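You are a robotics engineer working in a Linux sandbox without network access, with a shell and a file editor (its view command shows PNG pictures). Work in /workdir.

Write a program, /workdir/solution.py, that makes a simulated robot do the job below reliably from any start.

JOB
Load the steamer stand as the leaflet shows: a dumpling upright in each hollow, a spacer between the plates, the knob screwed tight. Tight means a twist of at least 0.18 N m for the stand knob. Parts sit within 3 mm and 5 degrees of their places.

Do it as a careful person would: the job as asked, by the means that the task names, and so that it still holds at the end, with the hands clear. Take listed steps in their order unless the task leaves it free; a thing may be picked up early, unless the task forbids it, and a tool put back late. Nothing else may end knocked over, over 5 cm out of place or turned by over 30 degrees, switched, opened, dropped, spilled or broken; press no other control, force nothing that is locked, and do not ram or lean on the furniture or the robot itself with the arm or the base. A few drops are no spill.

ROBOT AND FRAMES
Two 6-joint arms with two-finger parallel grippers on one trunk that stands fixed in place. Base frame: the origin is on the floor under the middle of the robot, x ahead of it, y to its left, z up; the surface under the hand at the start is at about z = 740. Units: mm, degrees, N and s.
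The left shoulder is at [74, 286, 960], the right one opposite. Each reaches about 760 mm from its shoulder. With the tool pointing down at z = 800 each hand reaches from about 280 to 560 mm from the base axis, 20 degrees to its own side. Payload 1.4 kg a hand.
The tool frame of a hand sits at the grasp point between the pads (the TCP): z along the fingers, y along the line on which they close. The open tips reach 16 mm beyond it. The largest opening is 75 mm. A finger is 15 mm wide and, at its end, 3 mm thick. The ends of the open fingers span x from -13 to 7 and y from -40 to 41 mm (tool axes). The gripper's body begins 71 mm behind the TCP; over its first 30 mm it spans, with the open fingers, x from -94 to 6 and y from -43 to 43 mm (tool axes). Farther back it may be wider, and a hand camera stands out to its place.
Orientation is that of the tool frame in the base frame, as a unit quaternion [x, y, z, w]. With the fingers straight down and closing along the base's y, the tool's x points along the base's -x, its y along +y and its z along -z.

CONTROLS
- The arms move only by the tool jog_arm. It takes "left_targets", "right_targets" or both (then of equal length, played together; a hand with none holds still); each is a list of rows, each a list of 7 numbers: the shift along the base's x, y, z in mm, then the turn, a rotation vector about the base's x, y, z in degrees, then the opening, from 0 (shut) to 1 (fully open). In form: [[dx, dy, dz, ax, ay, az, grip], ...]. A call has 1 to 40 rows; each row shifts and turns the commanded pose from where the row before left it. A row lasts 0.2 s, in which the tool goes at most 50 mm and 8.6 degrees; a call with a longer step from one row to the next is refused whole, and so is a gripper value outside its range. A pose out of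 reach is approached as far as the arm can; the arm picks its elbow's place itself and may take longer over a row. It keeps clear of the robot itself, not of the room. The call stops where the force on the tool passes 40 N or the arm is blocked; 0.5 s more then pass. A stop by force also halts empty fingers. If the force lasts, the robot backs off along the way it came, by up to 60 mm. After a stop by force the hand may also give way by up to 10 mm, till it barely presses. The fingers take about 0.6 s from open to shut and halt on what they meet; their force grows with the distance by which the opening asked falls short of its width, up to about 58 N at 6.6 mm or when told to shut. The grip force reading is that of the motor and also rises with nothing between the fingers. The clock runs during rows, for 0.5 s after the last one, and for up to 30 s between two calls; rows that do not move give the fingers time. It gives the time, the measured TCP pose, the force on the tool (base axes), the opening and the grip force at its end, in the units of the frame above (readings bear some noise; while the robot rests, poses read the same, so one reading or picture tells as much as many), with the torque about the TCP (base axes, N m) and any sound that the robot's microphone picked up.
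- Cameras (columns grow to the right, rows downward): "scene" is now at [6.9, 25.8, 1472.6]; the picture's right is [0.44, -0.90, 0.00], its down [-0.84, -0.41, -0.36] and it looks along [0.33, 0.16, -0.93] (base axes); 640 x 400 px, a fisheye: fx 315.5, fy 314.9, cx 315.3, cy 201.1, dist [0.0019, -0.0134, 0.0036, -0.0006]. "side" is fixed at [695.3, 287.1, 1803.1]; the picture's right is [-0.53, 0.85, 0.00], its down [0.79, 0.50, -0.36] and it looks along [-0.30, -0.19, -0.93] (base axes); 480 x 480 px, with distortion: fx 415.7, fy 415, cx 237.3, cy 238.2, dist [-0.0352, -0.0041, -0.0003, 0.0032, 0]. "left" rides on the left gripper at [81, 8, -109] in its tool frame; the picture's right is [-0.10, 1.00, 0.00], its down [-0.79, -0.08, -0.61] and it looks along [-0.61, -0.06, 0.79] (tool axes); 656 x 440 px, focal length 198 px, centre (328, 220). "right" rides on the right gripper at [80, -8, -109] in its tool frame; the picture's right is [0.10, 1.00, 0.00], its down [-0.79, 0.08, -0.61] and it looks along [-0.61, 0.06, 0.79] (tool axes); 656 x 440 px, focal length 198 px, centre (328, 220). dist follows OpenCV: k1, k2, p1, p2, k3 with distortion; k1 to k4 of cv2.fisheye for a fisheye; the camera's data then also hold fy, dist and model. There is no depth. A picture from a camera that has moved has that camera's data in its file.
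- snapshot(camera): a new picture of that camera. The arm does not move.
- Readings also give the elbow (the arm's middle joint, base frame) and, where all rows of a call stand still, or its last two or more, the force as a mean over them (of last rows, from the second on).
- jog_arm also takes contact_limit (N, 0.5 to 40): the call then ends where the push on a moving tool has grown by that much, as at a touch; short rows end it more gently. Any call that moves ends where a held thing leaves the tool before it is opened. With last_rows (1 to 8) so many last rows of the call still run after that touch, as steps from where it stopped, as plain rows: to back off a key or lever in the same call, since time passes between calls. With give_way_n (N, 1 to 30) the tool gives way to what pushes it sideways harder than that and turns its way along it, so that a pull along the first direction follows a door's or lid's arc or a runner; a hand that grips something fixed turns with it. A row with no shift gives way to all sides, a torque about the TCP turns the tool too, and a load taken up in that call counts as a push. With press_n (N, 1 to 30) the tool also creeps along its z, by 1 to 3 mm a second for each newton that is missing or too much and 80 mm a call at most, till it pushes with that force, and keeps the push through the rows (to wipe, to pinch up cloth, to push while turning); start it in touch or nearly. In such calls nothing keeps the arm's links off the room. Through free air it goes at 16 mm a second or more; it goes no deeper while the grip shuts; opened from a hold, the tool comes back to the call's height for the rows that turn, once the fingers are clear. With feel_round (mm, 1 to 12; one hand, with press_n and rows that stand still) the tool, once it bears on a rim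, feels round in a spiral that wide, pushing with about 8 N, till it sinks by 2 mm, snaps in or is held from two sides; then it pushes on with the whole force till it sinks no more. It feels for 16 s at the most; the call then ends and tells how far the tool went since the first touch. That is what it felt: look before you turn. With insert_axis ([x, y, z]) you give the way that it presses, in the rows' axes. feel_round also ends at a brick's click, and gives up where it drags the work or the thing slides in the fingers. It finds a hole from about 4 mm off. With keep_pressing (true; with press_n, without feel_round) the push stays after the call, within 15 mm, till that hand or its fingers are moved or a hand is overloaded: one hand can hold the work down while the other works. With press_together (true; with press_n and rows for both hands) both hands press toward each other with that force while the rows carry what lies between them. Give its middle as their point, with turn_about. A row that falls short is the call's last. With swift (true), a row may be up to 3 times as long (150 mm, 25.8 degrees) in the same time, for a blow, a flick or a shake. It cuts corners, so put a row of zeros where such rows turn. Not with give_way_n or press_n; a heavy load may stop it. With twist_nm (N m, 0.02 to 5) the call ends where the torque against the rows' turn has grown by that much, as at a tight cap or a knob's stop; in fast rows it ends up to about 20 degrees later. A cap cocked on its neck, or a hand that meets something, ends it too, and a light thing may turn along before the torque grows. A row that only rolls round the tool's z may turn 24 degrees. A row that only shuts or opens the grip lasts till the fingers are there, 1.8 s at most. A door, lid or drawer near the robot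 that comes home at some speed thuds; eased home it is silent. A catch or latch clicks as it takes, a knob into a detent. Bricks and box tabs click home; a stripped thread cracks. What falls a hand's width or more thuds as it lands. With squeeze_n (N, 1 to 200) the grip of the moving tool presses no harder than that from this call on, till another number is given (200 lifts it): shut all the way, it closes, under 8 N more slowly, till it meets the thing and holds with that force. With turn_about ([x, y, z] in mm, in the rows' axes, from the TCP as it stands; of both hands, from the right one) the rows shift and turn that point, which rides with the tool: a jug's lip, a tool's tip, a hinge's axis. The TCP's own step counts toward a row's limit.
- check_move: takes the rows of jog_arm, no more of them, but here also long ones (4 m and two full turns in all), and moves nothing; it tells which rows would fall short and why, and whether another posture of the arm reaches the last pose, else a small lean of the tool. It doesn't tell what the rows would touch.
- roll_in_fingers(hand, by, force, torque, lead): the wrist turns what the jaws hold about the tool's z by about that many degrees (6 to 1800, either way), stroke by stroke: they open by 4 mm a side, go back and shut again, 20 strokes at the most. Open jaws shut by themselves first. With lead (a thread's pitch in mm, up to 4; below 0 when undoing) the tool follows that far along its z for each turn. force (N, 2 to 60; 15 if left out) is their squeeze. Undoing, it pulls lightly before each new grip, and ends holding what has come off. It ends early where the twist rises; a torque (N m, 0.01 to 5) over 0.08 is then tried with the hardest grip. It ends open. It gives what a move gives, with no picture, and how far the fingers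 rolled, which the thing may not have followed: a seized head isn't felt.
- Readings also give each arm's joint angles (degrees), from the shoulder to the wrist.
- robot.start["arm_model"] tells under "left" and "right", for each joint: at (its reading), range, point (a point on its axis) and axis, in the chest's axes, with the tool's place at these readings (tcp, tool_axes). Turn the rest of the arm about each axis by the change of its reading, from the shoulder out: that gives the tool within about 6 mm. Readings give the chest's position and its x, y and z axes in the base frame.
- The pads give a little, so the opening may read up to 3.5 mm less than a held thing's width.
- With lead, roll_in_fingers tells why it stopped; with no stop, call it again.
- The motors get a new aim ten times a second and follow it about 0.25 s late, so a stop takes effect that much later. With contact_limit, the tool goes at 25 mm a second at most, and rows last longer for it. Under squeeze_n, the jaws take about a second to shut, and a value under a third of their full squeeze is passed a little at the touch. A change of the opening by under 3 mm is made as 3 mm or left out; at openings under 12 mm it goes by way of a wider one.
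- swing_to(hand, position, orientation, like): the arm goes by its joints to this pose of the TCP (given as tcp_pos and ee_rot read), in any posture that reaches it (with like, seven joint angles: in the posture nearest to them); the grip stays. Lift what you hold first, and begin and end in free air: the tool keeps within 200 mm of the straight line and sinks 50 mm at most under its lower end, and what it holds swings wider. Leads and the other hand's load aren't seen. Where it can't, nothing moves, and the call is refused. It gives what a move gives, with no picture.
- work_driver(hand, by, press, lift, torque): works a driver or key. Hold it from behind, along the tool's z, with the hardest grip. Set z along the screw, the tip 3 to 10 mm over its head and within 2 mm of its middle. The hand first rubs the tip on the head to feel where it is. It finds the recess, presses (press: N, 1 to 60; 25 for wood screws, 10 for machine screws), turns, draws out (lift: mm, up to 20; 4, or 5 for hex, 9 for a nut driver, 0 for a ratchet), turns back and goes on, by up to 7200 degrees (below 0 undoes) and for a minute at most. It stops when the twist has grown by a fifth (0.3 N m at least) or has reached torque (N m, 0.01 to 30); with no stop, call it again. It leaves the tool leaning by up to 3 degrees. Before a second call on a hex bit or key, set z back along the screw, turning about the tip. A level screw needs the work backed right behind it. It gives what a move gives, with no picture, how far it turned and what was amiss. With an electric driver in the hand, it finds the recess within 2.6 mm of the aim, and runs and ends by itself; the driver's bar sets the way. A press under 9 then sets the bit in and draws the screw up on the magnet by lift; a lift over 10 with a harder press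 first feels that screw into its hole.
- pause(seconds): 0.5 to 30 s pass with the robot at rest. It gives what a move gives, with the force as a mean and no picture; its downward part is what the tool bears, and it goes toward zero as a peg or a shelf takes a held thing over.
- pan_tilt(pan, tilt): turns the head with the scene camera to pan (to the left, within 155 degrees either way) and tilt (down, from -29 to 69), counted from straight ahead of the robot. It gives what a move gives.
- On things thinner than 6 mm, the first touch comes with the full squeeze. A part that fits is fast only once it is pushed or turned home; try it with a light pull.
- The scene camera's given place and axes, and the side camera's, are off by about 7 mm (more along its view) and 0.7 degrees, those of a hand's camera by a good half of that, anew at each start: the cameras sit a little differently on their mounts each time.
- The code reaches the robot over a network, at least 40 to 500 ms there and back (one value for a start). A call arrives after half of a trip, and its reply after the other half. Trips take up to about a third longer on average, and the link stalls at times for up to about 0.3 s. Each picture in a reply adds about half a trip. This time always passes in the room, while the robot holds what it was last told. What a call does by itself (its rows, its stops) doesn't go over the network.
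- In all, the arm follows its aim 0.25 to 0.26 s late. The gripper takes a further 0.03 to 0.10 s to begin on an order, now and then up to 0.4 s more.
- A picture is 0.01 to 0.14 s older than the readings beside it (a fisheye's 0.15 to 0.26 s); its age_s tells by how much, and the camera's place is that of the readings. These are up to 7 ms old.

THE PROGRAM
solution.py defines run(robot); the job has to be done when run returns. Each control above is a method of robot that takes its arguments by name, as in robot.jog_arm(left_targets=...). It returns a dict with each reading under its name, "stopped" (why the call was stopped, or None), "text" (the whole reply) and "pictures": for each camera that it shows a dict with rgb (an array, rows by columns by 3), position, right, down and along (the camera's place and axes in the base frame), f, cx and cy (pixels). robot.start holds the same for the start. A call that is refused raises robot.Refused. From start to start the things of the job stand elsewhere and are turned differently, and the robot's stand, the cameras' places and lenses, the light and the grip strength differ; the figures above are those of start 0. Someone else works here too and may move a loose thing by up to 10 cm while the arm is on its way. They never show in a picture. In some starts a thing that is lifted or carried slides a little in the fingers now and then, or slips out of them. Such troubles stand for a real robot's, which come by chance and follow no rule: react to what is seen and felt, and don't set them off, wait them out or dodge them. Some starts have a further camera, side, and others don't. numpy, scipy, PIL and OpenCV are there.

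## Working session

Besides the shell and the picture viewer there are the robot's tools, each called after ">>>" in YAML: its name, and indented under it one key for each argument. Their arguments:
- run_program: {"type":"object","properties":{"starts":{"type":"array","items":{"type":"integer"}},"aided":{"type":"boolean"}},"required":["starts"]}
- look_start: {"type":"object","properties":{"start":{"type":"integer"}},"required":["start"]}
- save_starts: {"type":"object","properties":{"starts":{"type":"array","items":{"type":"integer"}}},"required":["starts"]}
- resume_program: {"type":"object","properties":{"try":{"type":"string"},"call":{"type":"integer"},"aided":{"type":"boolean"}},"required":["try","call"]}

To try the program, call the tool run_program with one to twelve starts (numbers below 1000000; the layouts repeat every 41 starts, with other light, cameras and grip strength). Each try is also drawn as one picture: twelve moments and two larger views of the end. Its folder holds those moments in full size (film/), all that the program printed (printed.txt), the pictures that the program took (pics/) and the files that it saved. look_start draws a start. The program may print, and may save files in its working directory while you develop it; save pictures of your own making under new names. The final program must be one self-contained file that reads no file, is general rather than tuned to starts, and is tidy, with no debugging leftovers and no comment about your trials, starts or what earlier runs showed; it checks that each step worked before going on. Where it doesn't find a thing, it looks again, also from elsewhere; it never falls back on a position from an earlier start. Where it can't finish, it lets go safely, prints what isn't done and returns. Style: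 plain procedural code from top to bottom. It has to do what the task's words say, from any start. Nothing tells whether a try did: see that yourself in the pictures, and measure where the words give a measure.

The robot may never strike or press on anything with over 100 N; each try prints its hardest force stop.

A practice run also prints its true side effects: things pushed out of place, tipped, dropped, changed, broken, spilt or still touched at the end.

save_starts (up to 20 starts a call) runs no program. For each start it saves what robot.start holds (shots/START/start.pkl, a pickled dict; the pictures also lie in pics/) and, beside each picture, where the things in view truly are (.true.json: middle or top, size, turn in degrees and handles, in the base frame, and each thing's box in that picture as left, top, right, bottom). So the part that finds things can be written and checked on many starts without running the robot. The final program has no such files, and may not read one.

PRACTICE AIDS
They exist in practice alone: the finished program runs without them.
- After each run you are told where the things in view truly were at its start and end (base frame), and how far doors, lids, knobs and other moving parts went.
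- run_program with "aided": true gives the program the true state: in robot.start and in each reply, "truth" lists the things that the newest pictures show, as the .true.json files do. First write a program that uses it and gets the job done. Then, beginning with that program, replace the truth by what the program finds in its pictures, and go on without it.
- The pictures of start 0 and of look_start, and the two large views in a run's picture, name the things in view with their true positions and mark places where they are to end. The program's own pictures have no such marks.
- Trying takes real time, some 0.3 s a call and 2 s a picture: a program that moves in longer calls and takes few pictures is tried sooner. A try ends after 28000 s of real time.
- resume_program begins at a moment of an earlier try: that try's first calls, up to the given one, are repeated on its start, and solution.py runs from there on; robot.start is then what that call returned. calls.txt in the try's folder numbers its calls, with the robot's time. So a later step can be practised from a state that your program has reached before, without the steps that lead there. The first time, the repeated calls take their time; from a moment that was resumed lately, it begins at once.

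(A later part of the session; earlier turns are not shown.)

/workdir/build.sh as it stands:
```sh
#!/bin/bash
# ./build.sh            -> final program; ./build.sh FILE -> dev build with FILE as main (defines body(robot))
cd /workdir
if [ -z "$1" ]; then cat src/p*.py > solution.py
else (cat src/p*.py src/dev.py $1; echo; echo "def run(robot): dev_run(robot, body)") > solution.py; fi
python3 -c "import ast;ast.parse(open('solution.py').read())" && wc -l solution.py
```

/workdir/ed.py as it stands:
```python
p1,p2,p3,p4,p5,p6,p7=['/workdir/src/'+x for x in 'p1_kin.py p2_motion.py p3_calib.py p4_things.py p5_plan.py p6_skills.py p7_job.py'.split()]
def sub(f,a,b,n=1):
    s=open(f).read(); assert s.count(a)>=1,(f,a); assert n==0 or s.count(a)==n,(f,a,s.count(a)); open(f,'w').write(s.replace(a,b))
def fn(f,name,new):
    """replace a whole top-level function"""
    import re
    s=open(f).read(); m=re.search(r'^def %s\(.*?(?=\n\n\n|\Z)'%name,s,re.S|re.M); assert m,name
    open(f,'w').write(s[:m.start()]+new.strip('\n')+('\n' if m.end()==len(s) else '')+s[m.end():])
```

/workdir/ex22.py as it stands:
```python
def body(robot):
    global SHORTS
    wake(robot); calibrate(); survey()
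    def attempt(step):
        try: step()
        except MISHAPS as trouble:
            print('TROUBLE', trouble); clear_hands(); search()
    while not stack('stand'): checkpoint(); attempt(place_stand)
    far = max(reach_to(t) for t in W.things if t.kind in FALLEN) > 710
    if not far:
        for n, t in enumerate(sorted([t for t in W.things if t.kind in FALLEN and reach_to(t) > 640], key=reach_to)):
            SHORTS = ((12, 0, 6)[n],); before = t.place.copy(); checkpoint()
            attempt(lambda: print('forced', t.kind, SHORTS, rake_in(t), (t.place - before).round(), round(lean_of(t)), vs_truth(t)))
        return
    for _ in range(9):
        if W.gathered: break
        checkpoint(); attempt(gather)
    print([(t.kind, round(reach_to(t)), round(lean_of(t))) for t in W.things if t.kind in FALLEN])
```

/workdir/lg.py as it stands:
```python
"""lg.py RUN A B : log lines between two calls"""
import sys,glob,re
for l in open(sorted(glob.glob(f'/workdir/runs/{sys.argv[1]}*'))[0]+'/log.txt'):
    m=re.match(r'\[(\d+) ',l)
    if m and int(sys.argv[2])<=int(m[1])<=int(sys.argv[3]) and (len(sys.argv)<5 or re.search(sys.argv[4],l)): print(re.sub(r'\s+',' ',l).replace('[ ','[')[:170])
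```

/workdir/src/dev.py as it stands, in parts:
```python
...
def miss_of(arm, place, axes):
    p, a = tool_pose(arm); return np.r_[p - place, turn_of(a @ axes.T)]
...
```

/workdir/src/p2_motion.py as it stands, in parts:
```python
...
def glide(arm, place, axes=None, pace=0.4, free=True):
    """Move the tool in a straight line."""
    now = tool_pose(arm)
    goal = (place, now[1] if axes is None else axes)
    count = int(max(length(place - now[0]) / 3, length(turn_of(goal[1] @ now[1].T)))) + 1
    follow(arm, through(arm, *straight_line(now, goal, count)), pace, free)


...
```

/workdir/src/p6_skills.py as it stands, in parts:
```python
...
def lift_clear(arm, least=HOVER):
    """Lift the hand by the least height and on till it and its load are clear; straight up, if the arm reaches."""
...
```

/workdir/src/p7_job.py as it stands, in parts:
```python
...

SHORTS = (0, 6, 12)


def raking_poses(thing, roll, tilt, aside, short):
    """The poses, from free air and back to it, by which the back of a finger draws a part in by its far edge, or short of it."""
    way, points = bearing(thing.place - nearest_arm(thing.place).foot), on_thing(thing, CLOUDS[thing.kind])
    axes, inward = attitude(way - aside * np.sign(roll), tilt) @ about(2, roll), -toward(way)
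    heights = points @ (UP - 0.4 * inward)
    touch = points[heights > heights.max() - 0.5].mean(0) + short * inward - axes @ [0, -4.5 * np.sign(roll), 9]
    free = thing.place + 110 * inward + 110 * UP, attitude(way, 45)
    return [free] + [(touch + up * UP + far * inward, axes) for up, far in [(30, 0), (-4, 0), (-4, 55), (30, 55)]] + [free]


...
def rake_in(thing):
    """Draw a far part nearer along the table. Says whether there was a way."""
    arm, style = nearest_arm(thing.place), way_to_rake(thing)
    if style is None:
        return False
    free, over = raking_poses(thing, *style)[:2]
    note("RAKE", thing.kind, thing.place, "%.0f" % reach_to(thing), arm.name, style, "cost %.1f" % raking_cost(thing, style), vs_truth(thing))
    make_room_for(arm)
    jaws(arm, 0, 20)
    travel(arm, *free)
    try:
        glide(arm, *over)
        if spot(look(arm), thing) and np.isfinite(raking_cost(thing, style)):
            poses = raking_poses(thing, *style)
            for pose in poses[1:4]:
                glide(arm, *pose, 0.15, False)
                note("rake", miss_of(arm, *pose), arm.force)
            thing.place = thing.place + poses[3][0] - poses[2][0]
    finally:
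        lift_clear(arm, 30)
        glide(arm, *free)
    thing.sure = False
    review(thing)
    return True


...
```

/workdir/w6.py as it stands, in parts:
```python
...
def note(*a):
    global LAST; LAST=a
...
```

```bash
cd /workdir && for s in 42 27 24 65 68; do echo "--- $s"; python3 lg.py 068_start$s 60 260 'RAKE|rake|spot (spacer|knob)|SHIFT|UPRIGHT|TROUBLE' 2>&1 | sed 's/array//g; s/doubt/d/' | cut -c1-140 | head -$([ $s = 42 ] && echo 14 || echo 34); done
```

```text
--- 42
[63 169s] RAKE spacer [686.69 -155.51 740. ] 643 right (-90, 50, 0, 12) cost 15.5 T [-1.7 -0.5 0. ] tilt 0 
[70 201s] spot spacer True (([682.89, -153.97, 740. ]), ([-3.8 , 1.53, 0. ]), 0) 1.00 1.00 0.00 d 0.36 T [2.1 -2. 0. ] tilt 0 
[71 204s] rake [1.68 -1.01 -1.67 -0.04 -0.01 -0.05] [1.8 0.7 -1. ] 
[72 207s] rake [2.9 0.76 5.74 0.23 -0.99 0.01] [-1.8 -1. 2.7] 
[73 212s] rake [-0.16 -0.01 -1.73 0.18 0. -0.2 ] [2.1 1.6 -0.7] 
[80 233s] spot spacer False False 1.00 0.00 0.00 d 0.19 T [53.7 10.5 0. ] tilt 0 
[80 233s] PRINT TROUBLE the spacer is not where it was 
[86 243s] spot spacer True (([682.2 , -154.76, 740. ]), ([-0.13, 0.02, 0. ]), 0) 1.00 1.00 0.00 d 0.13 T [0.8 -1.2 0. ] tilt 0 
[86 243s] RAKE spacer [714.87 38.63 740. ] 705 left (90, 50, 15, 0) cost 9.5 T [-0.9 0.4 0. ] tilt 0 
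[93 275s] spot spacer True (([711.51, 39.23, 740. ]), ([-3.36, 0.6 , 0. ]), 0) 1.00 0.99 0.00 d 0.74 T [2.5 -0.2 0. ] tilt 0 
[94 278s] rake [0.47 1.39 -0.03 -0.3 0.22 0.25] [2.3 -1. -1.2] 
[95 281s] rake [0.96 1.08 2.48 0.01 -0.32 0.03] [-2. 1.5 2. ] 
[96 287s] rake [1.36 1.87 -0.73 0.09 0.02 0.32] [2.2 -0.6 -1.1] 
[103 308s] spot spacer False False 1.00 0.12 0.00 d 0.38 T [48.6 -17.7 0. ] tilt 0 
--- 27
[63 145s] RAKE spacer [731.51 -82.83 740. ] 706 right (-90, 55, 15, 0) cost 10.0 T [-0.5 0.8 0. ] tilt 0 
[70 180s] spot spacer True (([730.15, -83.02, 740. ]), ([-1.36, -0.19, 0. ]), 0) 1.00 1.00 0.00 d 0.40 T [0.8 1. 0. ] tilt 0 
[71 182s] rake [0. 0.18 -0.18 -0.01 -0.03 -0. ] [4.4 1.2 -0.9] 
[72 185s] rake [1.58 0.11 3.17 0.2 -0.59 0.04] [-3.3 -1.3 2.2] 
[73 191s] rake [0.72 -1.11 0.31 0.27 -0.24 -0.14] [1.7 0.9 -1.6] 
[80 210s] spot spacer False False 1.00 0.17 0.00 d 0.23 T [44.2 14. 0. ] tilt 0 
[80 210s] PRINT TROUBLE the spacer is not where it was 
[86 215s] spot spacer True (([722.03, -86.53, 740. ]), ([0.15, 0.03, 0. ]), 0) 1.00 1.00 0.00 d 0.16 T [-0. 0.5 0. ] tilt 0 
[86 215s] SHIFT spacer [722.03 -86.53 740. ] -> [478. -496. 740.] right tilt 57 5.37145574282674 -30.0 cost 28.1 
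[90 222s] spot spacer True (([721.98, -86.79, 740. ]), ([-0.05, -0.25, 0. ]), 0) 1.00 1.00 0.00 d 0.28 T [0. 0.8 0. ] tilt 0 
[106 246s] spot spacer True (([480.45, -497.38, 740. ]), ([2.45, -1.38, 0. ]), 0) 1.00 1.00 0.00 d 0.26 T [-0.4 1.4 0. ] tilt 0 
[106 246s] RAKE spacer [769.05 -176. 740. ] 720 right (-90, 60, 0, 12) cost 21.4 T [-2.1 0. 0. ] tilt 0 
[112 269s] spot spacer True (([766.5 , -176.26, 740. ]), ([-2.55, -0.26, 0. ]), 0) 1.00 1.00 0.00 d 0.39 T [0.5 0.3 0. ] tilt 0 
[119 287s] spot spacer True (([767.1 , -176.77, 740. ]), ([0.61, -0.51, 0. ]), 0) 1.00 0.94 0.00 d 0.16 T [-0.1 0.8 0. ] tilt 0 
[119 287s] RAKE spacer [767.1 -176.77 740. ] 718 right (-90, 55, 0, 12) cost 21.3 T [-0.1 0.8 0. ] tilt 0 
[125 308s] spot spacer True (([766.49, -176.32, 740. ]), ([-0.61, 0.45, 0. ]), 0) 1.00 1.00 0.00 d 0.16 T [0.5 0.3 0. ] tilt 0 
[126 310s] rake [0.08 1.82 0.27 0.06 -0.25 0.18] [2.9 1.1 -1.2] 
[127 313s] rake [2.23 0.99 5.06 0.31 -0.84 0.19] [-4.5 -1.6 1.4] 
[128 320s] rake [-0.58 -1.55 -1.23 0.27 0.17 -0.16] [2.1 -0.2 -1.2] 
[135 338s] spot spacer False False 0.95 0.25 0.00 d 0.15 T [53.7 9.8 0. ] tilt 0 
[135 338s] PRINT TROUBLE the spacer is not where it was 
[141 345s] spot spacer True (([766.41, -177.14, 740. ]), ([-0.26, -0.29, 0. ]), 0) 1.00 0.95 0.00 d 0.11 T [-0.4 1.1 0. ] tilt 0 
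[141 345s] RAKE spacer [766.41 -177.14 740. ] 717 right (-90, 55, 0, 12) cost 20.9 T [-0.4 1.1 0. ] tilt 0 
[147 367s] spot spacer True (([765.76, -176.58, 740. ]), ([-0.65, 0.56, 0. ]), 0) 1.00 1.00 0.00 d 0.14 T [0.2 0.6 0. ] tilt 0 
[148 368s] rake [0.32 0.81 -0.05 0.09 -0.22 0.09] [3.8 0.1 -0.6] 
[149 371s] rake [2.51 0.09 5. 0.15 -0.73 -0.09] [-4.3 -0.9 2. ] 
[150 378s] rake [0.02 -0.94 0.25 -0.07 0.08 -0.35] [1.8 0.4 -1.8] 
[157 396s] spot spacer False False 0.94 0.24 0.00 d 0.10 T [52.4 10.1 0. ] tilt 0 
[157 396s] PRINT TROUBLE the spacer is not where it was 
[163 404s] spot spacer True (([764.68, -177.62, 740. ]), ([-0.23, -0.28, 0. ]), 0) 1.00 1.00 0.00 d 0.11 T [-0.7 1.6 0. ] tilt 0 
[163 404s] RAKE spacer [764.68 -177.62 740. ] 715 right (-90, 55, 0, 12) cost 20.4 T [-0.7 1.6 0. ] tilt 0 
[169 425s] spot spacer True (([764.29, -177.02, 740. ]), ([-0.39, 0.6 , 0. ]), 0) 1.00 1.00 0.00 d 0.13 T [-0.3 1. 0. ] tilt 0 
[170 427s] rake [1.54 0.8 1.79 0.13 -0.33 0.1 ] [-2.9 0.5 1.1] 
[171 430s] rake [2.12 -0.18 5.08 0.12 -1.02 -0.11] [-3.7 -1.4 1.2] 
--- 24
[65 151s] SHIFT spacer [699.17 -128.28 740. ] -> [526. 144. 740.] right tilt 50 25.038437678948956 60.0 cost 23.0 
[70 166s] spot spacer True (([697.26, -127.77, 740. ]), ([-1.91, 0.51, 0. ]), 0) 1.00 1.00 0.00 d 0.22 T [2.7 0.8 0. ] tilt 0 
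[87 192s] spot spacer True (([527.41, 144.84, 740. ]), ([1.41, 0.84, 0. ]), 0) 1.00 1.00 0.00 d 0.26 T [3.6 2.2 0. ] tilt 0 
[87 192s] RAKE spacer [728.19 13.27 740. ] 727 left (90, 60, 8, 0) cost 10.5 T [0.8 0.7 0. ] tilt 0 
[94 224s] spot spacer True (([725.08, 12.12, 740. ]), ([-3.11, -1.16, 0. ]), 0) 1.00 1.00 0.00 d 0.36 T [3.9 1.9 0. ] tilt 0 
[95 227s] rake [-1.29 1.87 -6.65 0.15 0.79 0.02] [0.2 0.4 1.5] 
[96 229s] rake [1.14 1.38 2.08 -0.1 -0.32 0.09] [-2.6 2.4 1. ] 
[97 235s] rake [1.81 1.6 2.79 -0.02 -0.63 0.21] [1.5 -0.5 -0.9] 
[104 253s] spot spacer False False 1.00 0.12 0.00 d 0.16 T [50.4 -19. 0. ] tilt 0 
[104 253s] PRINT TROUBLE the spacer is not where it was 
[110 260s] spot spacer True (([721.66, 13.99, 740. ]), ([-0.31, 0.03, 0. ]), 0) 1.00 0.99 0.00 d 0.18 T [3.3 1. 0. ] tilt 0 
[110 260s] RAKE spacer [721.66 13.99 740. ] 721 left (90, 55, 15, 0) cost 10.3 T [3.3 1. 0. ] tilt 0 
[116 284s] spot spacer True (([720.89, 14. , 740. ]), ([-0.77, 0.01, 0. ]), 0) 1.00 1.00 0.00 d 0.22 T [4.1 1. 0. ] tilt 0 
[117 286s] rake [1.17 -0.17 1.87 0.07 -0.19 -0.12] [3.6 -1.5 -1.4] 
[118 289s] rake [1.22 0.83 2.31 -0.08 -0.31 0.14] [-3.4 0.8 1.4] 
[119 295s] rake [0.36 -0.34 0.37 -0.06 -0.26 0.03] [2.9 -0.1 -1.2] 
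[126 314s] spot spacer False False 1.00 0.14 0.00 d 0.22 T [45.6 -16.8 0. ] tilt 0 
[126 314s] PRINT TROUBLE the spacer is not where it was 
[132 320s] spot spacer True (([713.43, 17.94, 740. ]), ([0.31, -0.07, 0. ]), 0) 1.00 1.00 0.00 d 0.19 T [2.6 1.1 0. ] tilt 0 
[132 320s] SHIFT spacer [713.43 17.94 740. ] -> [542. 192. 740.] left tilt 57 -23.347619939403977 10.0 cost 28.4 
[137 327s] spot spacer True (([713.25, 17.98, 740. ]), ([-0.18, 0.04, 0. ]), 0) 1.00 1.00 0.00 d 0.27 T [2.7 1. 0. ] tilt 0 
[153 350s] spot spacer True (([544.17, 194.07, 740. ]), ([2.17, 2.07, 0. ]), 0) 1.00 0.75 0.00 d 0.62 T [3.8 1.9 0. ] tilt 0 
[153 350s] RAKE knob [773.89 -151.03 740. ] 729 right (90, 70, 15, 12) cost 19.1 T none 
[160 380s] spot knob True (([773.33, -149.59, 740. ]), ([-0.57, 1.45, 0. ]), 0) 1.00 1.00 0.00 d 0.18 T none 
[161 382s] rake [0.63 -3.25 1.35 0.1 -0.24 -0.45] [3.1 -0.5 -1.2] 
[162 385s] rake [1.87 -1.76 4.29 -0.08 -0.74 -0.08] [-3.8 -0.5 1.7] 
[163 391s] rake [0.28 -0.85 -0.48 0.29 -0.07 0.18] [3.3 0.2 -2.2] 
[170 410s] spot knob True (([771.81, -150.71, 740. ]), ([52.3 , 10.22, 0. ]), 0) 1.00 1.00 0.00 d 0.13 T none 
[170 410s] RAKE knob [771.81 -150.71 740. ] 727 right (90, 70, 15, 12) cost 18.3 T none 
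[176 432s] spot knob True (([773.04, -149.53, 740. ]), ([1.23, 1.18, 0. ]), 0) 1.00 1.00 0.00 d 0.13 T none 
[177 434s] rake [0.52 -2.4 1.67 -0. 0.03 -0.26] [-3.9 -1.5 1.9] 
[178 436s] rake [1.95 -0.96 4.31 0.37 -0.6 -0.09] [-4.1 -1.2 1.1] 
[179 443s] rake [0.13 -1.51 -1.17 -0.22 -0.15 -0.08] [2.2 0.5 -2.9] 
[186 461s] spot knob True (([771.4 , -150.73, 740. ]), ([52.17, 10.16, 0. ]), 0) 1.00 1.00 0.00 d 0.12 T none 
--- 65
[63 162s] SHIFT spacer [698.34 -128.9 740. ] -> [526. 128. 740.] right tilt 50 25.005066088966323 50.0 cost 21.7 
[68 179s] spot spacer True (([696.52, -128.1 , 740. ]), ([-1.82, 0.8 , 0. ]), 0) 1.00 1.00 0.00 d 0.36 T [3.5 1.1 0. ] tilt 0 
[84 207s] spot spacer True (([528. , 129.48, 740. ]), ([2. , 1.48, 0. ]), 0) 1.00 1.00 0.00 d 0.31 T [4. 2.5 0. ] tilt 0 
[84 207s] RAKE spacer [728.49 12.27 740. ] 728 left (90, 60, 8, 0) cost 10.5 T [0.5 1.7 0. ] tilt 0 
[91 241s] spot spacer True (([724.37, 11.4 , 740. ]), ([-4.11, -0.87, 0. ]), 0) 1.00 1.00 0.00 d 0.40 T [4.6 2.6 0. ] tilt 0 
[92 243s] rake [1.79 2.01 2.82 -0.15 -0.28 0.32] [3.3 -1.1 -1.6] 
[93 246s] rake [1.13 0.32 2.01 -0.3 -0.37 0.13] [-2.6 0.2 1.2] 
[94 253s] rake [1.96 1.71 0.71 -0.1 -0.33 0.05] [2.9 0.1 -2.1] 
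[101 273s] spot spacer False False 1.00 0.36 0.00 d 0.16 T [51.1 -18.3 0. ] tilt 0 
[101 273s] PRINT TROUBLE the spacer is not where it was 
[107 281s] spot spacer True (([722. , 12.99, 740. ]), ([-0.16, 0.17, 0. ]), 0) 1.00 0.96 0.00 d 0.18 T [3. 2. 0.] tilt 0 
[107 281s] RAKE spacer [722. 12.99 740. ] 722 left (90, 55, 15, 0) cost 10.3 T [3. 2. 0.] tilt 0 
[113 306s] spot spacer True (([720.34, 13.19, 740. ]), ([-1.66, 0.2 , 0. ]), 0) 1.00 1.00 0.00 d 0.20 T [4.7 1.8 0. ] tilt 0 
[114 309s] rake [0.65 -0.54 0.87 -0.05 -0.25 -0.18] [3.2 -1.6 -0.7] 
[115 312s] rake [2.25 0.46 3.15 -0.27 -0.42 0.32] [-1.9 1.9 1.2] 
[116 318s] rake [0.69 -0.5 -0.79 -0.05 0.06 0.03] [2.5 -1.1 -0.5] 
[123 338s] spot spacer True (([715.08, 16.31, 740. ]), ([45.18, -18.79, 0. ]), 0) 1.00 1.00 0.00 d 0.24 T [2.9 1.7 0. ] tilt 0 
[123 338s] SHIFT spacer [715.08 16.31 740. ] -> [366. 576. 740.] left tilt 57 -23.415605520621668 40.0 cost 28.9 
[128 346s] spot spacer True (([714.74, 16.37, 740. ]), ([-0.34, 0.06, 0. ]), 0) 1.00 0.97 0.00 d 0.32 T [3.3 1.6 0. ] tilt 0 
[144 377s] spot spacer True (([367.24, 578.79, 740. ]), ([1.24, 2.79, 0. ]), 0) 1.00 0.97 0.00 d 1.04 T [5.8 4.2 0. ] tilt 0 
[144 377s] RAKE knob [773.03 -150.49 740. ] 729 right (90, 70, 15, 12) cost 18.6 T none 
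[151 408s] spot knob True (([772.24, -150.13, 740. ]), ([-0.79, 0.36, 0. ]), 0) 1.00 1.00 0.00 d 0.40 T none 
[152 411s] rake [0.42 -2.62 0.33 0.24 -0.1 -0.22] [2.7 0.5 -1.9] 
[153 414s] rake [1.46 -2.31 3.75 -0.03 -0.44 -0.48] [-3.7 -2. 1.7] 
[154 421s] rake [0.04 -0.16 -0.82 -0.26 0.06 0.35] [2.7 0.9 -2. ] 
[161 440s] spot knob True (([771.55, -150.81, 740. ]), ([53.13, 10.65, 0. ]), 0) 1.00 1.00 0.00 d 0.22 T none 
[161 440s] RAKE knob [771.55 -150.81 740. ] 727 right (90, 70, 15, 12) cost 18.1 T none 
[167 464s] spot knob True (([771.94, -149.75, 740. ]), ([0.39, 1.06, 0. ]), 0) 1.00 1.00 0.00 d 0.22 T none 
[168 466s] rake [0.52 -1.91 0.53 0.01 -0.03 0.06] [-2.9 -1.2 1.1] 
[169 469s] rake [1.51 -2.21 3.22 0.17 -0.72 -0.33] [-3.7 -1. 1.9] 
[170 476s] rake [0.7 -1.58 -0.86 0.16 0.13 -0.21] [2. 0.1 -0.6] 
[177 496s] spot knob True (([770.74, -150.76, 740. ]), ([52.62, 10.34, 0. ]), 0) 1.00 1.00 0.00 d 0.17 T none 
[177 496s] RAKE knob [770.74 -150.76 740. ] 726 right (90, 70, 15, 12) cost 18.0 T none 
[183 520s] spot knob True (([771.52, -149.67, 740. ]), ([0.78, 1.1 , 0. ]), 0) 1.00 1.00 0.00 d 0.21 T none 
--- 68
[65 154s] SHIFT spacer [732.5 -83.82 740. ] -> [478. -512. 740.] right tilt 57 7.820505191316705 -30.0 cost 33.7 
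[70 172s] spot spacer True (([731.24, -83.43, 740. ]), ([-1.26, 0.39, 0. ]), 0) 1.00 1.00 0.00 d 0.33 T [-0.2 1.4 0. ] tilt 0 
[86 198s] spot spacer True (([478.39, -512.94, 740. ]), ([0.39, -0.94, 0. ]), 0) 1.00 0.96 0.00 d 0.29 T [-1.4 1.9 0. ] tilt 0 
[86 198s] RAKE spacer [767.58 -177.45 740. ] 718 right (-90, 60, 0, 6) cost 18.5 T [-0.6 1.4 0. ] tilt 0 
[92 220s] spot spacer True (([766.85, -176.56, 740. ]), ([-0.73, 0.89, 0. ]), 0) 1.00 1.00 0.00 d 0.63 T [0.1 0.6 0. ] tilt 0 
[93 221s] rake [0.16 -0.96 0.21 -0.15 -0.02 0.02] [-1.7 -0.1 1.4] 
[94 224s] rake [0.64 -0.02 4.34 0.2 -0.39 -0.11] [-3.9 -1. 1.9] 
[95 231s] rake [0.24 -0.72 -2.02 0.13 -0.01 -0.32] [3.1 0.9 -0.9] 
[102 249s] spot spacer False False 0.93 0.15 0.00 d 0.19 T [50.3 9. 0. ] tilt 0 
[102 249s] PRINT TROUBLE the spacer is not where it was 
[108 256s] spot spacer True (([764. , -177.83, 740. ]), ([0.49, -0.09, 0. ]), 0) 1.00 0.95 0.00 d 0.16 T [-1. 0.8 0. ] tilt 0 
[108 256s] RAKE spacer [764. -177.83 740. ] 715 right (-90, 60, 0, 0) cost 17.0 T [-1. 0.8 0. ] tilt 0 
[114 278s] spot spacer True (([762.56, -177.44, 740. ]), ([-1.43, 0.39, 0. ]), 0) 1.00 1.00 0.00 d 0.59 T [0.4 0.4 0. ] tilt 0 
[115 279s] rake [-1.03 0.11 -2.96 -0.07 0.08 0.01] [4.4 0.9 -0.8] 
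[116 282s] rake [0.9 -0.07 1.63 0.07 -0.11 -0.02] [-4. -0.4 0.6] 
[117 289s] rake [0.42 -0.8 -1.1 0.22 -0.26 -0.28] [1.8 0.7 -2.3] 
[124 308s] spot spacer False False 0.89 0.17 0.00 d 0.13 T [44.6 7.9 0. ] tilt 0 
[124 308s] PRINT TROUBLE the spacer is not where it was 
[130 315s] spot spacer True (([754.11, -180.13, 740. ]), ([-0.08, -0.09, 0. ]), 0) 1.00 0.95 0.00 d 0.14 T [-1.1 1.1 0. ] tilt 0 
[130 315s] SHIFT spacer [754.11 -180.13 740. ] -> [414. -512. 740.] right tilt 57 19.798005845827987 -30.0 cost 31.5 
[135 323s] spot spacer True (([753.47, -179.93, 740. ]), ([-0.64, 0.2 , 0. ]), 0) 1.00 1.00 0.00 d 0.41 T [-0.5 0.9 0. ] tilt 0 
[155 356s] spot spacer True (([416.19, -513.95, 740. ]), ([2.19, -1.95, 0. ]), 0) 0.89 0.96 0.00 d 0.33 T [-1.2 2. 0. ] tilt 0 
```

```bash
cd /workdir && PYTHONPATH=. python3 - <<'E' 2>&1 | tail
from ed import *
sub(p7,'[(30, 0), (-4, 0), (-4, 55), (30, 55)]','[(30, 0), (-2, 0), (-2, 45), (30, 45)]')
sub(p7,'''            for pose in poses[1:4]:
                glide(arm, *pose, 0.15, False)
                note("rake", miss_of(arm, *pose), arm.force)
            thing.place = thing.place + poses[3][0] - poses[2][0]
    finally:
        lift_clear(arm, 30)
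''','''            for step, press in [(1, 0.0), (2, 0.0), (2, PRESS), (3, PRESS), (3, 0.0)]:
                arm.bears = -press
                glide(arm, *poses[step], 0.15, False)
                note("rake", step, press, miss_of(arm, *poses[step]), arm.force)
            thing.place = thing.place + 0.6 * (poses[3][0] - poses[2][0])
    finally:
        arm.bears = 0.0
        lift_clear(arm, 30)
''')
sub(p7,'SHORTS = (0, 6, 12)\n','SHORTS, PRESS = (0, 6, 12), 0.3\n')
E
sed -i 's/    print(\[(t.kind, round(reach_to(t)), round(lean_of(t))) for t in W.things if t.kind in FALLEN\])/    print(str([(t.kind, round(reach_to(t)), round(lean_of(t))) for t in W.things if t.kind in FALLEN]))/; s/range(9)/range(7)/' ex22.py; ./build.sh ex22.py; python3 lg.py 068_start65 183 260 'RAKE|spot (spacer|knob)|SHIFT|UPRIGHT|TROUBLE|found' 2>&1 | sed 's/array//g; s/doubt/d/' | cut -c1-140
```

```text
2820 solution.py
[183 520s] spot knob True (([771.52, -149.67, 740. ]), ([0.78, 1.1 , 0. ]), 0) 1.00 1.00 0.00 d 0.21 T none 
[193 551s] spot knob True (([770.53, -150.72, 740. ]), ([52.82, 10.32, 0. ]), 0) 1.00 1.00 0.00 d 0.17 T none 
[193 551s] RAKE knob [770.53 -150.72 740. ] 726 right (90, 70, 15, 6) cost 17.8 T none 
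[199 575s] spot knob True (([771.34, -149.75, 740. ]), ([0.81, 0.97, 0. ]), 0) 1.00 1.00 0.00 d 0.21 T none 
[209 607s] spot knob True (([767.07, -151.34, 740. ]), ([49.55, 9.77, 0. ]), 0) 1.00 1.00 0.00 d 0.17 T none 
[209 607s] RAKE knob [767.07 -151.34 740. ] 723 right (90, 70, 15, 6) cost 15.5 T none 
[215 631s] spot knob True (([767.26, -150.48, 740. ]), ([0.19, 0.86, 0. ]), 0) 1.00 1.00 0.00 d 0.19 T none 
[225 663s] spot knob False False 1.00 0.13 0.00 d 0.20 T none 
[225 663s] PRINT TROUBLE the knob is not where it was 
[227 666s] found knob [764.94 -152.47 740. ] 0.0 T none 
[231 671s] spot knob True (([765.17, -152.42, 740. ]), ([0.23, 0.05, 0. ]), 0) 1.00 1.00 0.00 d 0.16 T none 
```

>>> run_program:
  starts: [24,27,42]
  aided: true

```text
start 24: the program ran to its end; ended at 482 s after 199 calls; force stops 0; side effects: none; picture: runs/069_start24/film.png
truly, at the start (base frame, mm): steamer stand middle [591.0, 83.0, 824.0], turned -111.0 degrees; steamer plate middle [446.0, 265.0, 754.0], turned -90.0 degrees; rice dumpling middle [417.0, -84.0, 764.0], turned -96.0 degrees; rice dumpling middle [410.0, -151.0, 764.0], turned -59.0 degrees; rice dumpling middle [402.0, -219.0, 764.0], turned -22.0 degrees; rice dumpling middle [395.0, -287.0, 764.0], turned 15.0 degrees; brass spacer middle [729.0, 14.0, 752.0], turned 85.0 degrees; steamer plate middle [477.0, 488.0, 754.0], turned -85.0 degrees; rice dumpling middle [485.0, -91.0, 764.0], turned -59.0 degrees; rice dumpling middle [477.0, -159.0, 764.0], turned -22.0 degrees; rice dumpling middle [470.0, -227.0, 764.0], turned 15.0 degrees; rice dumpling middle [463.0, -294.0, 764.0], turned 52.0 degrees; brass spacer middle [700.0, -127.0, 752.0], turned -88.0 degrees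; steamer plate middle [651.0, 380.0, 754.0], turned -41.0 degrees; rice dumpling middle [552.0, -99.0, 764.0], turned -22.0 degrees; rice dumpling middle [545.0, -166.0, 764.0], turned 15.0 degrees
truly, at the end (base frame, mm): steamer stand middle [395.0, 90.0, 824.0], turned -119.0 degrees; steamer plate middle [446.0, 265.0, 754.0], turned -90.0 degrees; rice dumpling middle [417.0, -84.0, 764.0], turned -96.0 degrees; rice dumpling middle [410.0, -151.0, 764.0], turned -59.0 degrees; rice dumpling middle [402.0, -219.0, 764.0], turned -22.0 degrees; rice dumpling middle [395.0, -287.0, 764.0], turned 15.0 degrees; brass spacer middle [549.0, 181.0, 752.0], turned 156.0 degrees; steamer plate middle [477.0, 488.0, 754.0], turned -85.0 degrees; rice dumpling middle [485.0, -91.0, 764.0], turned -59.0 degrees; rice dumpling middle [477.0, -159.0, 764.0], turned -22.0 degrees; rice dumpling middle [470.0, -227.0, 764.0], turned 15.0 degrees; rice dumpling middle [463.0, -294.0, 764.0], turned 52.0 degrees; brass spacer middle [531.0, 114.0, 752.0], turned -73.0 degrees; steamer plate middle [651.0, 380.0, 754.0], turned -41.0 degrees; rice dumpling middle [552.0, -99.0, 764.0], turned -22.0 degrees; rice dumpling middle [545.0, -166.0, 764.0], turned 15.0 degrees
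[199 482s] [('spacer', 503, 0), ('spacer', 499, 0), ('knob', 508, 0)]
real 267 cpu 47

start 27: the program ran to its end; ended at 289 s after 122 calls; force stops 0; side effects: none; picture: runs/069_start27/film.png
truly, at the start (base frame, mm): steamer stand middle [574.0, 6.0, 824.0], turned -83.0 degrees; steamer plate middle [453.0, 197.0, 754.0], turned -97.0 degrees; rice dumpling middle [396.0, -195.0, 764.0], turned -86.0 degrees; rice dumpling middle [401.0, -263.0, 764.0], turned -49.0 degrees; rice dumpling middle [407.0, -331.0, 764.0], turned -12.0 degrees; rice dumpling middle [412.0, -398.0, 764.0], turned 25.0 degrees; brass spacer middle [731.0, -82.0, 752.0], turned -96.0 degrees; steamer plate middle [502.0, 471.0, 754.0], turned -75.0 degrees; rice dumpling middle [464.0, -190.0, 764.0], turned -49.0 degrees; rice dumpling middle [469.0, -257.0, 764.0], turned -12.0 degrees; rice dumpling middle [474.0, -325.0, 764.0], turned 25.0 degrees; rice dumpling middle [480.0, -393.0, 764.0], turned 62.0 degrees; brass spacer middle [767.0, -176.0, 752.0], turned -115.0 degrees; steamer plate middle [618.0, 315.0, 754.0], turned -50.0 degrees; rice dumpling middle [532.0, -184.0, 764.0], turned -12.0 degrees; rice dumpling middle [537.0, -252.0, 764.0], turned 25.0 degrees
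truly, at the end (base frame, mm): steamer stand middle [401.0, -73.0, 824.0], turned -102.0 degrees; steamer plate middle [453.0, 197.0, 754.0], turned -97.0 degrees; rice dumpling middle [396.0, -195.0, 764.0], turned -86.0 degrees; rice dumpling middle [401.0, -263.0, 764.0], turned -49.0 degrees; rice dumpling middle [407.0, -331.0, 764.0], turned -12.0 degrees; rice dumpling middle [412.0, -398.0, 764.0], turned 25.0 degrees; brass spacer middle [383.0, 66.0, 752.0], turned -65.0 degrees; steamer plate middle [502.0, 471.0, 754.0], turned -75.0 degrees; rice dumpling middle [464.0, -190.0, 764.0], turned -49.0 degrees; rice dumpling middle [469.0, -257.0, 764.0], turned -12.0 degrees; rice dumpling middle [474.0, -325.0, 764.0], turned 25.0 degrees; rice dumpling middle [480.0, -393.0, 764.0], turned 62.0 degrees; brass spacer middle [747.0, -182.0, 750.0], turned -87.0 degrees; steamer plate middle [618.0, 315.0, 754.0], turned -50.0 degrees; rice dumpling middle [532.0, -184.0, 764.0], turned -12.0 degrees; rice dumpling middle [537.0, -252.0, 764.0], turned 25.0 degrees
[77 197s] TROUBLE the spacer is not where it was
[122 289s] [('spacer', 695, 90), ('knob', 607, 0), ('spacer', 400, 0)]
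real 160 cpu 36

start 42: the program ran to its end; ended at 304 s after 101 calls; force stops 0; side effects: none; picture: runs/069_start42/film.png
truly, at the start (base frame, mm): steamer stand middle [531.0, 56.0, 824.0], turned -94.0 degrees; steamer plate middle [395.0, 244.0, 754.0], turned -78.0 degrees; rice dumpling middle [365.0, -96.0, 764.0], turned -89.0 degrees; rice dumpling middle [367.0, -164.0, 764.0], turned -52.0 degrees; rice dumpling middle [368.0, -232.0, 764.0], turned -15.0 degrees; rice dumpling middle [370.0, -300.0, 764.0], turned 22.0 degrees; brass spacer middle [714.0, 39.0, 752.0], turned 58.0 degrees; steamer plate middle [396.0, 465.0, 754.0], turned -70.0 degrees; rice dumpling middle [433.0, -94.0, 764.0], turned -52.0 degrees; rice dumpling middle [435.0, -162.0, 764.0], turned -15.0 degrees; rice dumpling middle [436.0, -230.0, 764.0], turned 22.0 degrees; rice dumpling middle [438.0, -298.0, 764.0], turned 59.0 degrees; brass spacer middle [685.0, -156.0, 752.0], turned -118.0 degrees; steamer plate middle [578.0, 367.0, 754.0], turned -44.0 degrees; rice dumpling middle [501.0, -92.0, 764.0], turned -15.0 degrees; rice dumpling middle [503.0, -160.0, 764.0], turned 22.0 degrees
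truly, at the end (base frame, mm): steamer stand middle [353.0, 63.0, 824.0], turned -107.0 degrees; steamer plate middle [395.0, 244.0, 754.0], turned -78.0 degrees; rice dumpling middle [365.0, -96.0, 764.0], turned -89.0 degrees; rice dumpling middle [367.0, -164.0, 764.0], turned -52.0 degrees; rice dumpling middle [368.0, -232.0, 764.0], turned -15.0 degrees; rice dumpling middle [370.0, -300.0, 764.0], turned 22.0 degrees; brass spacer middle [677.0, 53.0, 752.0], turned 58.0 degrees; steamer plate middle [396.0, 465.0, 754.0], turned -70.0 degrees; rice dumpling middle [433.0, -94.0, 764.0], turned -52.0 degrees; rice dumpling middle [435.0, -162.0, 764.0], turned -15.0 degrees; rice dumpling middle [436.0, -230.0, 764.0], turned 22.0 degrees; rice dumpling middle [438.0, -298.0, 764.0], turned 59.0 degrees; brass spacer middle [684.0, -155.0, 752.0], turned -118.0 degrees; steamer plate middle [578.0, 367.0, 754.0], turned -44.0 degrees; rice dumpling middle [501.0, -92.0, 764.0], turned -15.0 degrees; rice dumpling middle [503.0, -160.0, 764.0], turned 22.0 degrees
[82 235s] forced spacer (12,) True [-3.  2.  0.] 0 T [-0.2 -0.4  0. ] tilt 0
[101 303s] forced spacer (0,) True [-39.  14.   0.] 0 T [0.1 0.7 0. ] tilt 0
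real 143 cpu 27
```

```bash
cd /workdir; for s in 42 27 24; do echo "--- $s"; python3 lg.py 069_start$s 60 260 'RAKE|rake [23] 0.3|spot (spacer|knob)|SHIFT|UPRIGHT|TROUBLE' 2>&1 | sed 's/array//g; s/doubt/d/' | cut -c1-140 | head -32; done
```

```text
--- 42
[63 168s] RAKE spacer [687.28 -156.13 740. ] 644 right (-90, 50, 0, 12) cost 15.5 T [-2.3 0.1 0. ] tilt 0 
[70 200s] spot spacer True (([683.74, -154.52, 740. ]), ([-3.53, 1.62, 0. ]), 0) 1.00 1.00 0.00 d 0.38 T [1.3 -1.5 0. ] tilt 0 
[73 208s] rake 2 0.3 [1.6 1.37 3.49 -0.08 -0.65 0.36] [-0.4 0.4 2.7] 
[74 212s] rake 3 0.3 [-9.69 -2.68 -18.46 -0.51 2.97 -0.27] [3. 1.1 -0.8] 
[82 235s] spot spacer True (([684.16, -154.59, 740. ]), ([26.71, 6.06, 0. ]), 0) 1.00 1.00 0.00 d 0.20 T [-0.2 -0.4 0. ] tilt 0 
[82 235s] RAKE spacer [715.79 38.21 740. ] 706 left (90, 50, 15, 0) cost 9.5 T [-1.8 0.8 0. ] tilt 0 
[89 267s] spot spacer True (([712.47, 38.49, 740. ]), ([-3.32, 0.28, 0. ]), 0) 1.00 1.00 0.00 d 0.77 T [1.5 0.5 0. ] tilt 0 
[92 274s] rake 2 0.3 [0.71 -0.86 0.62 0.12 -0.26 -0.18] [-0.4 0.7 2.7] 
[93 280s] rake 3 0.3 [3.96 -1.52 3.94 -0.46 -0.68 0.01] [4. -1. 2.3] 
[101 303s] spot spacer True (([676.89, 52.34, 740. ]), ([-10.52, 3.8 , 0. ]), 0) 1.00 1.00 0.00 d 0.40 T [0.1 0.7 0. ] tilt 0 
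--- 27
[63 143s] RAKE spacer [731.51 -83.42 740. ] 706 right (-90, 55, 15, 0) cost 10.0 T [-0.5 1.4 0. ] tilt 0 
[70 178s] spot spacer False False 1.00 0.00 0.00 d 0.37 T [-43.5 29.4 0. ] tilt 0 
[77 197s] spot spacer False False 1.00 0.00 0.00 d 0.14 T [-43.5 29.4 0. ] tilt 0 
[77 197s] PRINT TROUBLE the spacer is not where it was 
[83 203s] spot spacer True (([688.75, -54.49, 740. ]), ([0.28, -0.78, 0. ]), 0) 1.00 1.00 0.00 d 0.13 T [-0.8 0.5 0. ] tilt 0 
[83 203s] SHIFT spacer [688.75 -54.49 740. ] -> [382. 64. 740.] right tilt 50 11.329236893360374 50.0 cost 17.0 
[88 209s] spot spacer True (([688.54, -54.78, 740. ]), ([-0.22, -0.29, 0. ]), 0) 1.00 1.00 0.00 d 0.24 T [-0.5 0.8 0. ] tilt 0 
[104 234s] spot spacer True (([383.22, 65.18, 740. ]), ([1.22, 1.18, 0. ]), 0) 0.78 0.98 0.00 d 0.37 T [-0.2 0.8 0. ] tilt 0 
[104 234s] RAKE spacer [766.84 -176.91 740. ] 717 right (-90, 55, 0, 12) cost 21.3 T [0.2 0.9 0. ] tilt 0 
[110 257s] spot spacer True (([766.47, -176.25, 740. ]), ([-0.37, 0.65, 0. ]), 0) 1.00 1.00 0.00 d 0.33 T [0.5 0.3 0. ] tilt 0 
[113 263s] rake 2 0.3 [2.03 0.87 4.8 0.21 -0.89 0.05] [-3.2 -0.2 3. ] 
[114 270s] rake 3 0.3 [-8.11 -0.81 -17.7 -0.17 2.61 -0.07] [2.9 0.3 -1.6] 
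[122 289s] spot spacer True (([733.47, -183.74, 751. ]), ([-6.4 , -2.83, 11. ]), 90) 1.00 0.70 0.00 d 0.19 T [1.5 1.7 -1. ] tilt 90 
--- 24
[63 144s] SHIFT spacer [696.8 -128.23 740. ] -> [526. 112. 740.] right tilt 50 25.09538296457884 40.0 cost 21.6 
[68 159s] spot spacer True (([695.95, -127.87, 740. ]), ([-0.85, 0.36, 0. ]), 0) 1.00 1.00 0.00 d 0.21 T [4. 0.9 0. ] tilt 0 
[84 182s] spot spacer True (([526.43, 112.26, 740. ]), ([0.43, 0.26, 0. ]), 0) 1.00 0.81 0.00 d 0.25 T [4.6 1.7 0. ] tilt 0 
[84 182s] RAKE spacer [724.47 12.69 740. ] 724 left (90, 55, 15, 0) cost 10.4 T [4.5 1.3 0. ] tilt 0 
[91 215s] spot spacer True (([723.6 , 11.79, 740. ]), ([-0.86, -0.89, 0. ]), 0) 1.00 1.00 0.00 d 0.33 T [5.4 2.2 0. ] tilt 0 
[94 221s] rake 2 0.3 [0.68 -0.34 0.03 -0.21 -0.39 -0.07] [-1.1 0.4 3.4] 
[95 227s] rake 3 0.3 [1.45 -1.11 2.46 -0.34 -0.62 -0.02] [3.8 -0.9 0.4] 
[103 247s] spot spacer True (([689.18, 28.25, 740. ]), ([-9.66, 5.7 , 0. ]), 0) 1.00 1.00 0.00 d 0.19 T [3.8 1.8 0. ] tilt 0 
[103 247s] SHIFT spacer [689.18 28.25 740. ] -> [542. 176. 740.] left tilt 50 -13.360312389499004 60.0 cost 16.8 
[107 254s] spot spacer True (([688.99, 28.32, 740. ]), ([-0.19, 0.07, 0. ]), 0) 1.00 1.00 0.00 d 0.24 T [4. 1.7 0. ] tilt 0 
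[124 281s] spot spacer True (([543.59, 178.78, 740. ]), ([1.59, 2.78, 0. ]), 0) 1.00 0.99 0.00 d 0.51 T [5.4 2.2 0. ] tilt 0 
[124 281s] RAKE knob [771.26 -150.05 740. ] 727 right (90, 75, 15, 6) cost 17.5 T none 
[131 312s] spot knob True (([771.64, -149.48, 740. ]), ([0.38, 0.57, 0. ]), 0) 1.00 1.00 0.00 d 0.21 T none 
[134 318s] rake 2 0.3 [0.8 -1.62 1.91 0.12 0.01 -0.14] [-2.3 -1.1 3.7] 
[135 324s] rake 3 0.3 [1.69 -0.46 1.54 0.05 -0.36 -0.08] [2. 0.5 1.4] 
[143 344s] spot knob True (([751.94, -154.05, 740. ]), ([6.71, 1.01, 0. ]), 0) 1.00 1.00 0.00 d 0.14 T none 
[143 344s] RAKE knob [751.94 -154.05 740. ] 707 right (-90, 65, 15, 0) cost 11.3 T none 
[149 366s] spot knob True (([753.76, -154.39, 740. ]), ([1.83, -0.34, 0. ]), 0) 1.00 1.00 0.00 d 0.32 T none 
[152 372s] rake 2 0.3 [-0.72 -0.61 0.99 -0.06 0.12 0.02] [-2.3 -0.1 3.9] 
[153 378s] rake 3 0.3 [2.19 -0.49 2.55 0.35 -0.47 -0.39] [2.6 -0.2 0.2] 
[161 397s] spot knob True (([723.6 , -160.94, 740. ]), ([-3.74, -1. , 0. ]), 0) 1.00 1.00 0.00 d 0.13 T none 
[161 397s] RAKE knob [723.6 -160.94 740. ] 678 right (-90, 50, 15, 0) cost 9.9 T none 
[167 421s] spot knob True (([725.57, -160.54, 740. ]), ([1.98, 0.4 , 0. ]), 0) 1.00 0.90 0.00 d 0.18 T none 
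[170 426s] rake 2 0.3 [1.57 -0.57 2.26 0.28 -0.4 -0.29] [-4. -1.1 3.8] 
[171 432s] rake 3 0.3 [3.93 -0.3 3.29 -0.05 -1.09 0.07] [2.7 0.2 0.7] 
[179 452s] spot knob True (([688.33, -169.41, 740. ]), ([-10.82, -3.33, 0. ]), 0) 1.00 1.00 0.00 d 0.11 T none 
[179 452s] SHIFT knob [688.33 -169.41 740. ] -> [510. 64. 740.] right tilt 50 41.740924687394674 20.0 cost 23.4 
[183 458s] spot knob True (([688.65, -170.21, 740. ]), ([0.32, -0.8 , 0. ]), 0) 1.00 1.00 0.00 d 0.23 T none 
[199 482s] spot knob True (([510.35, 65.22, 740. ]), ([0.35, 1.22, 0. ]), 0) 1.00 1.00 0.00 d 0.32 T none 
```

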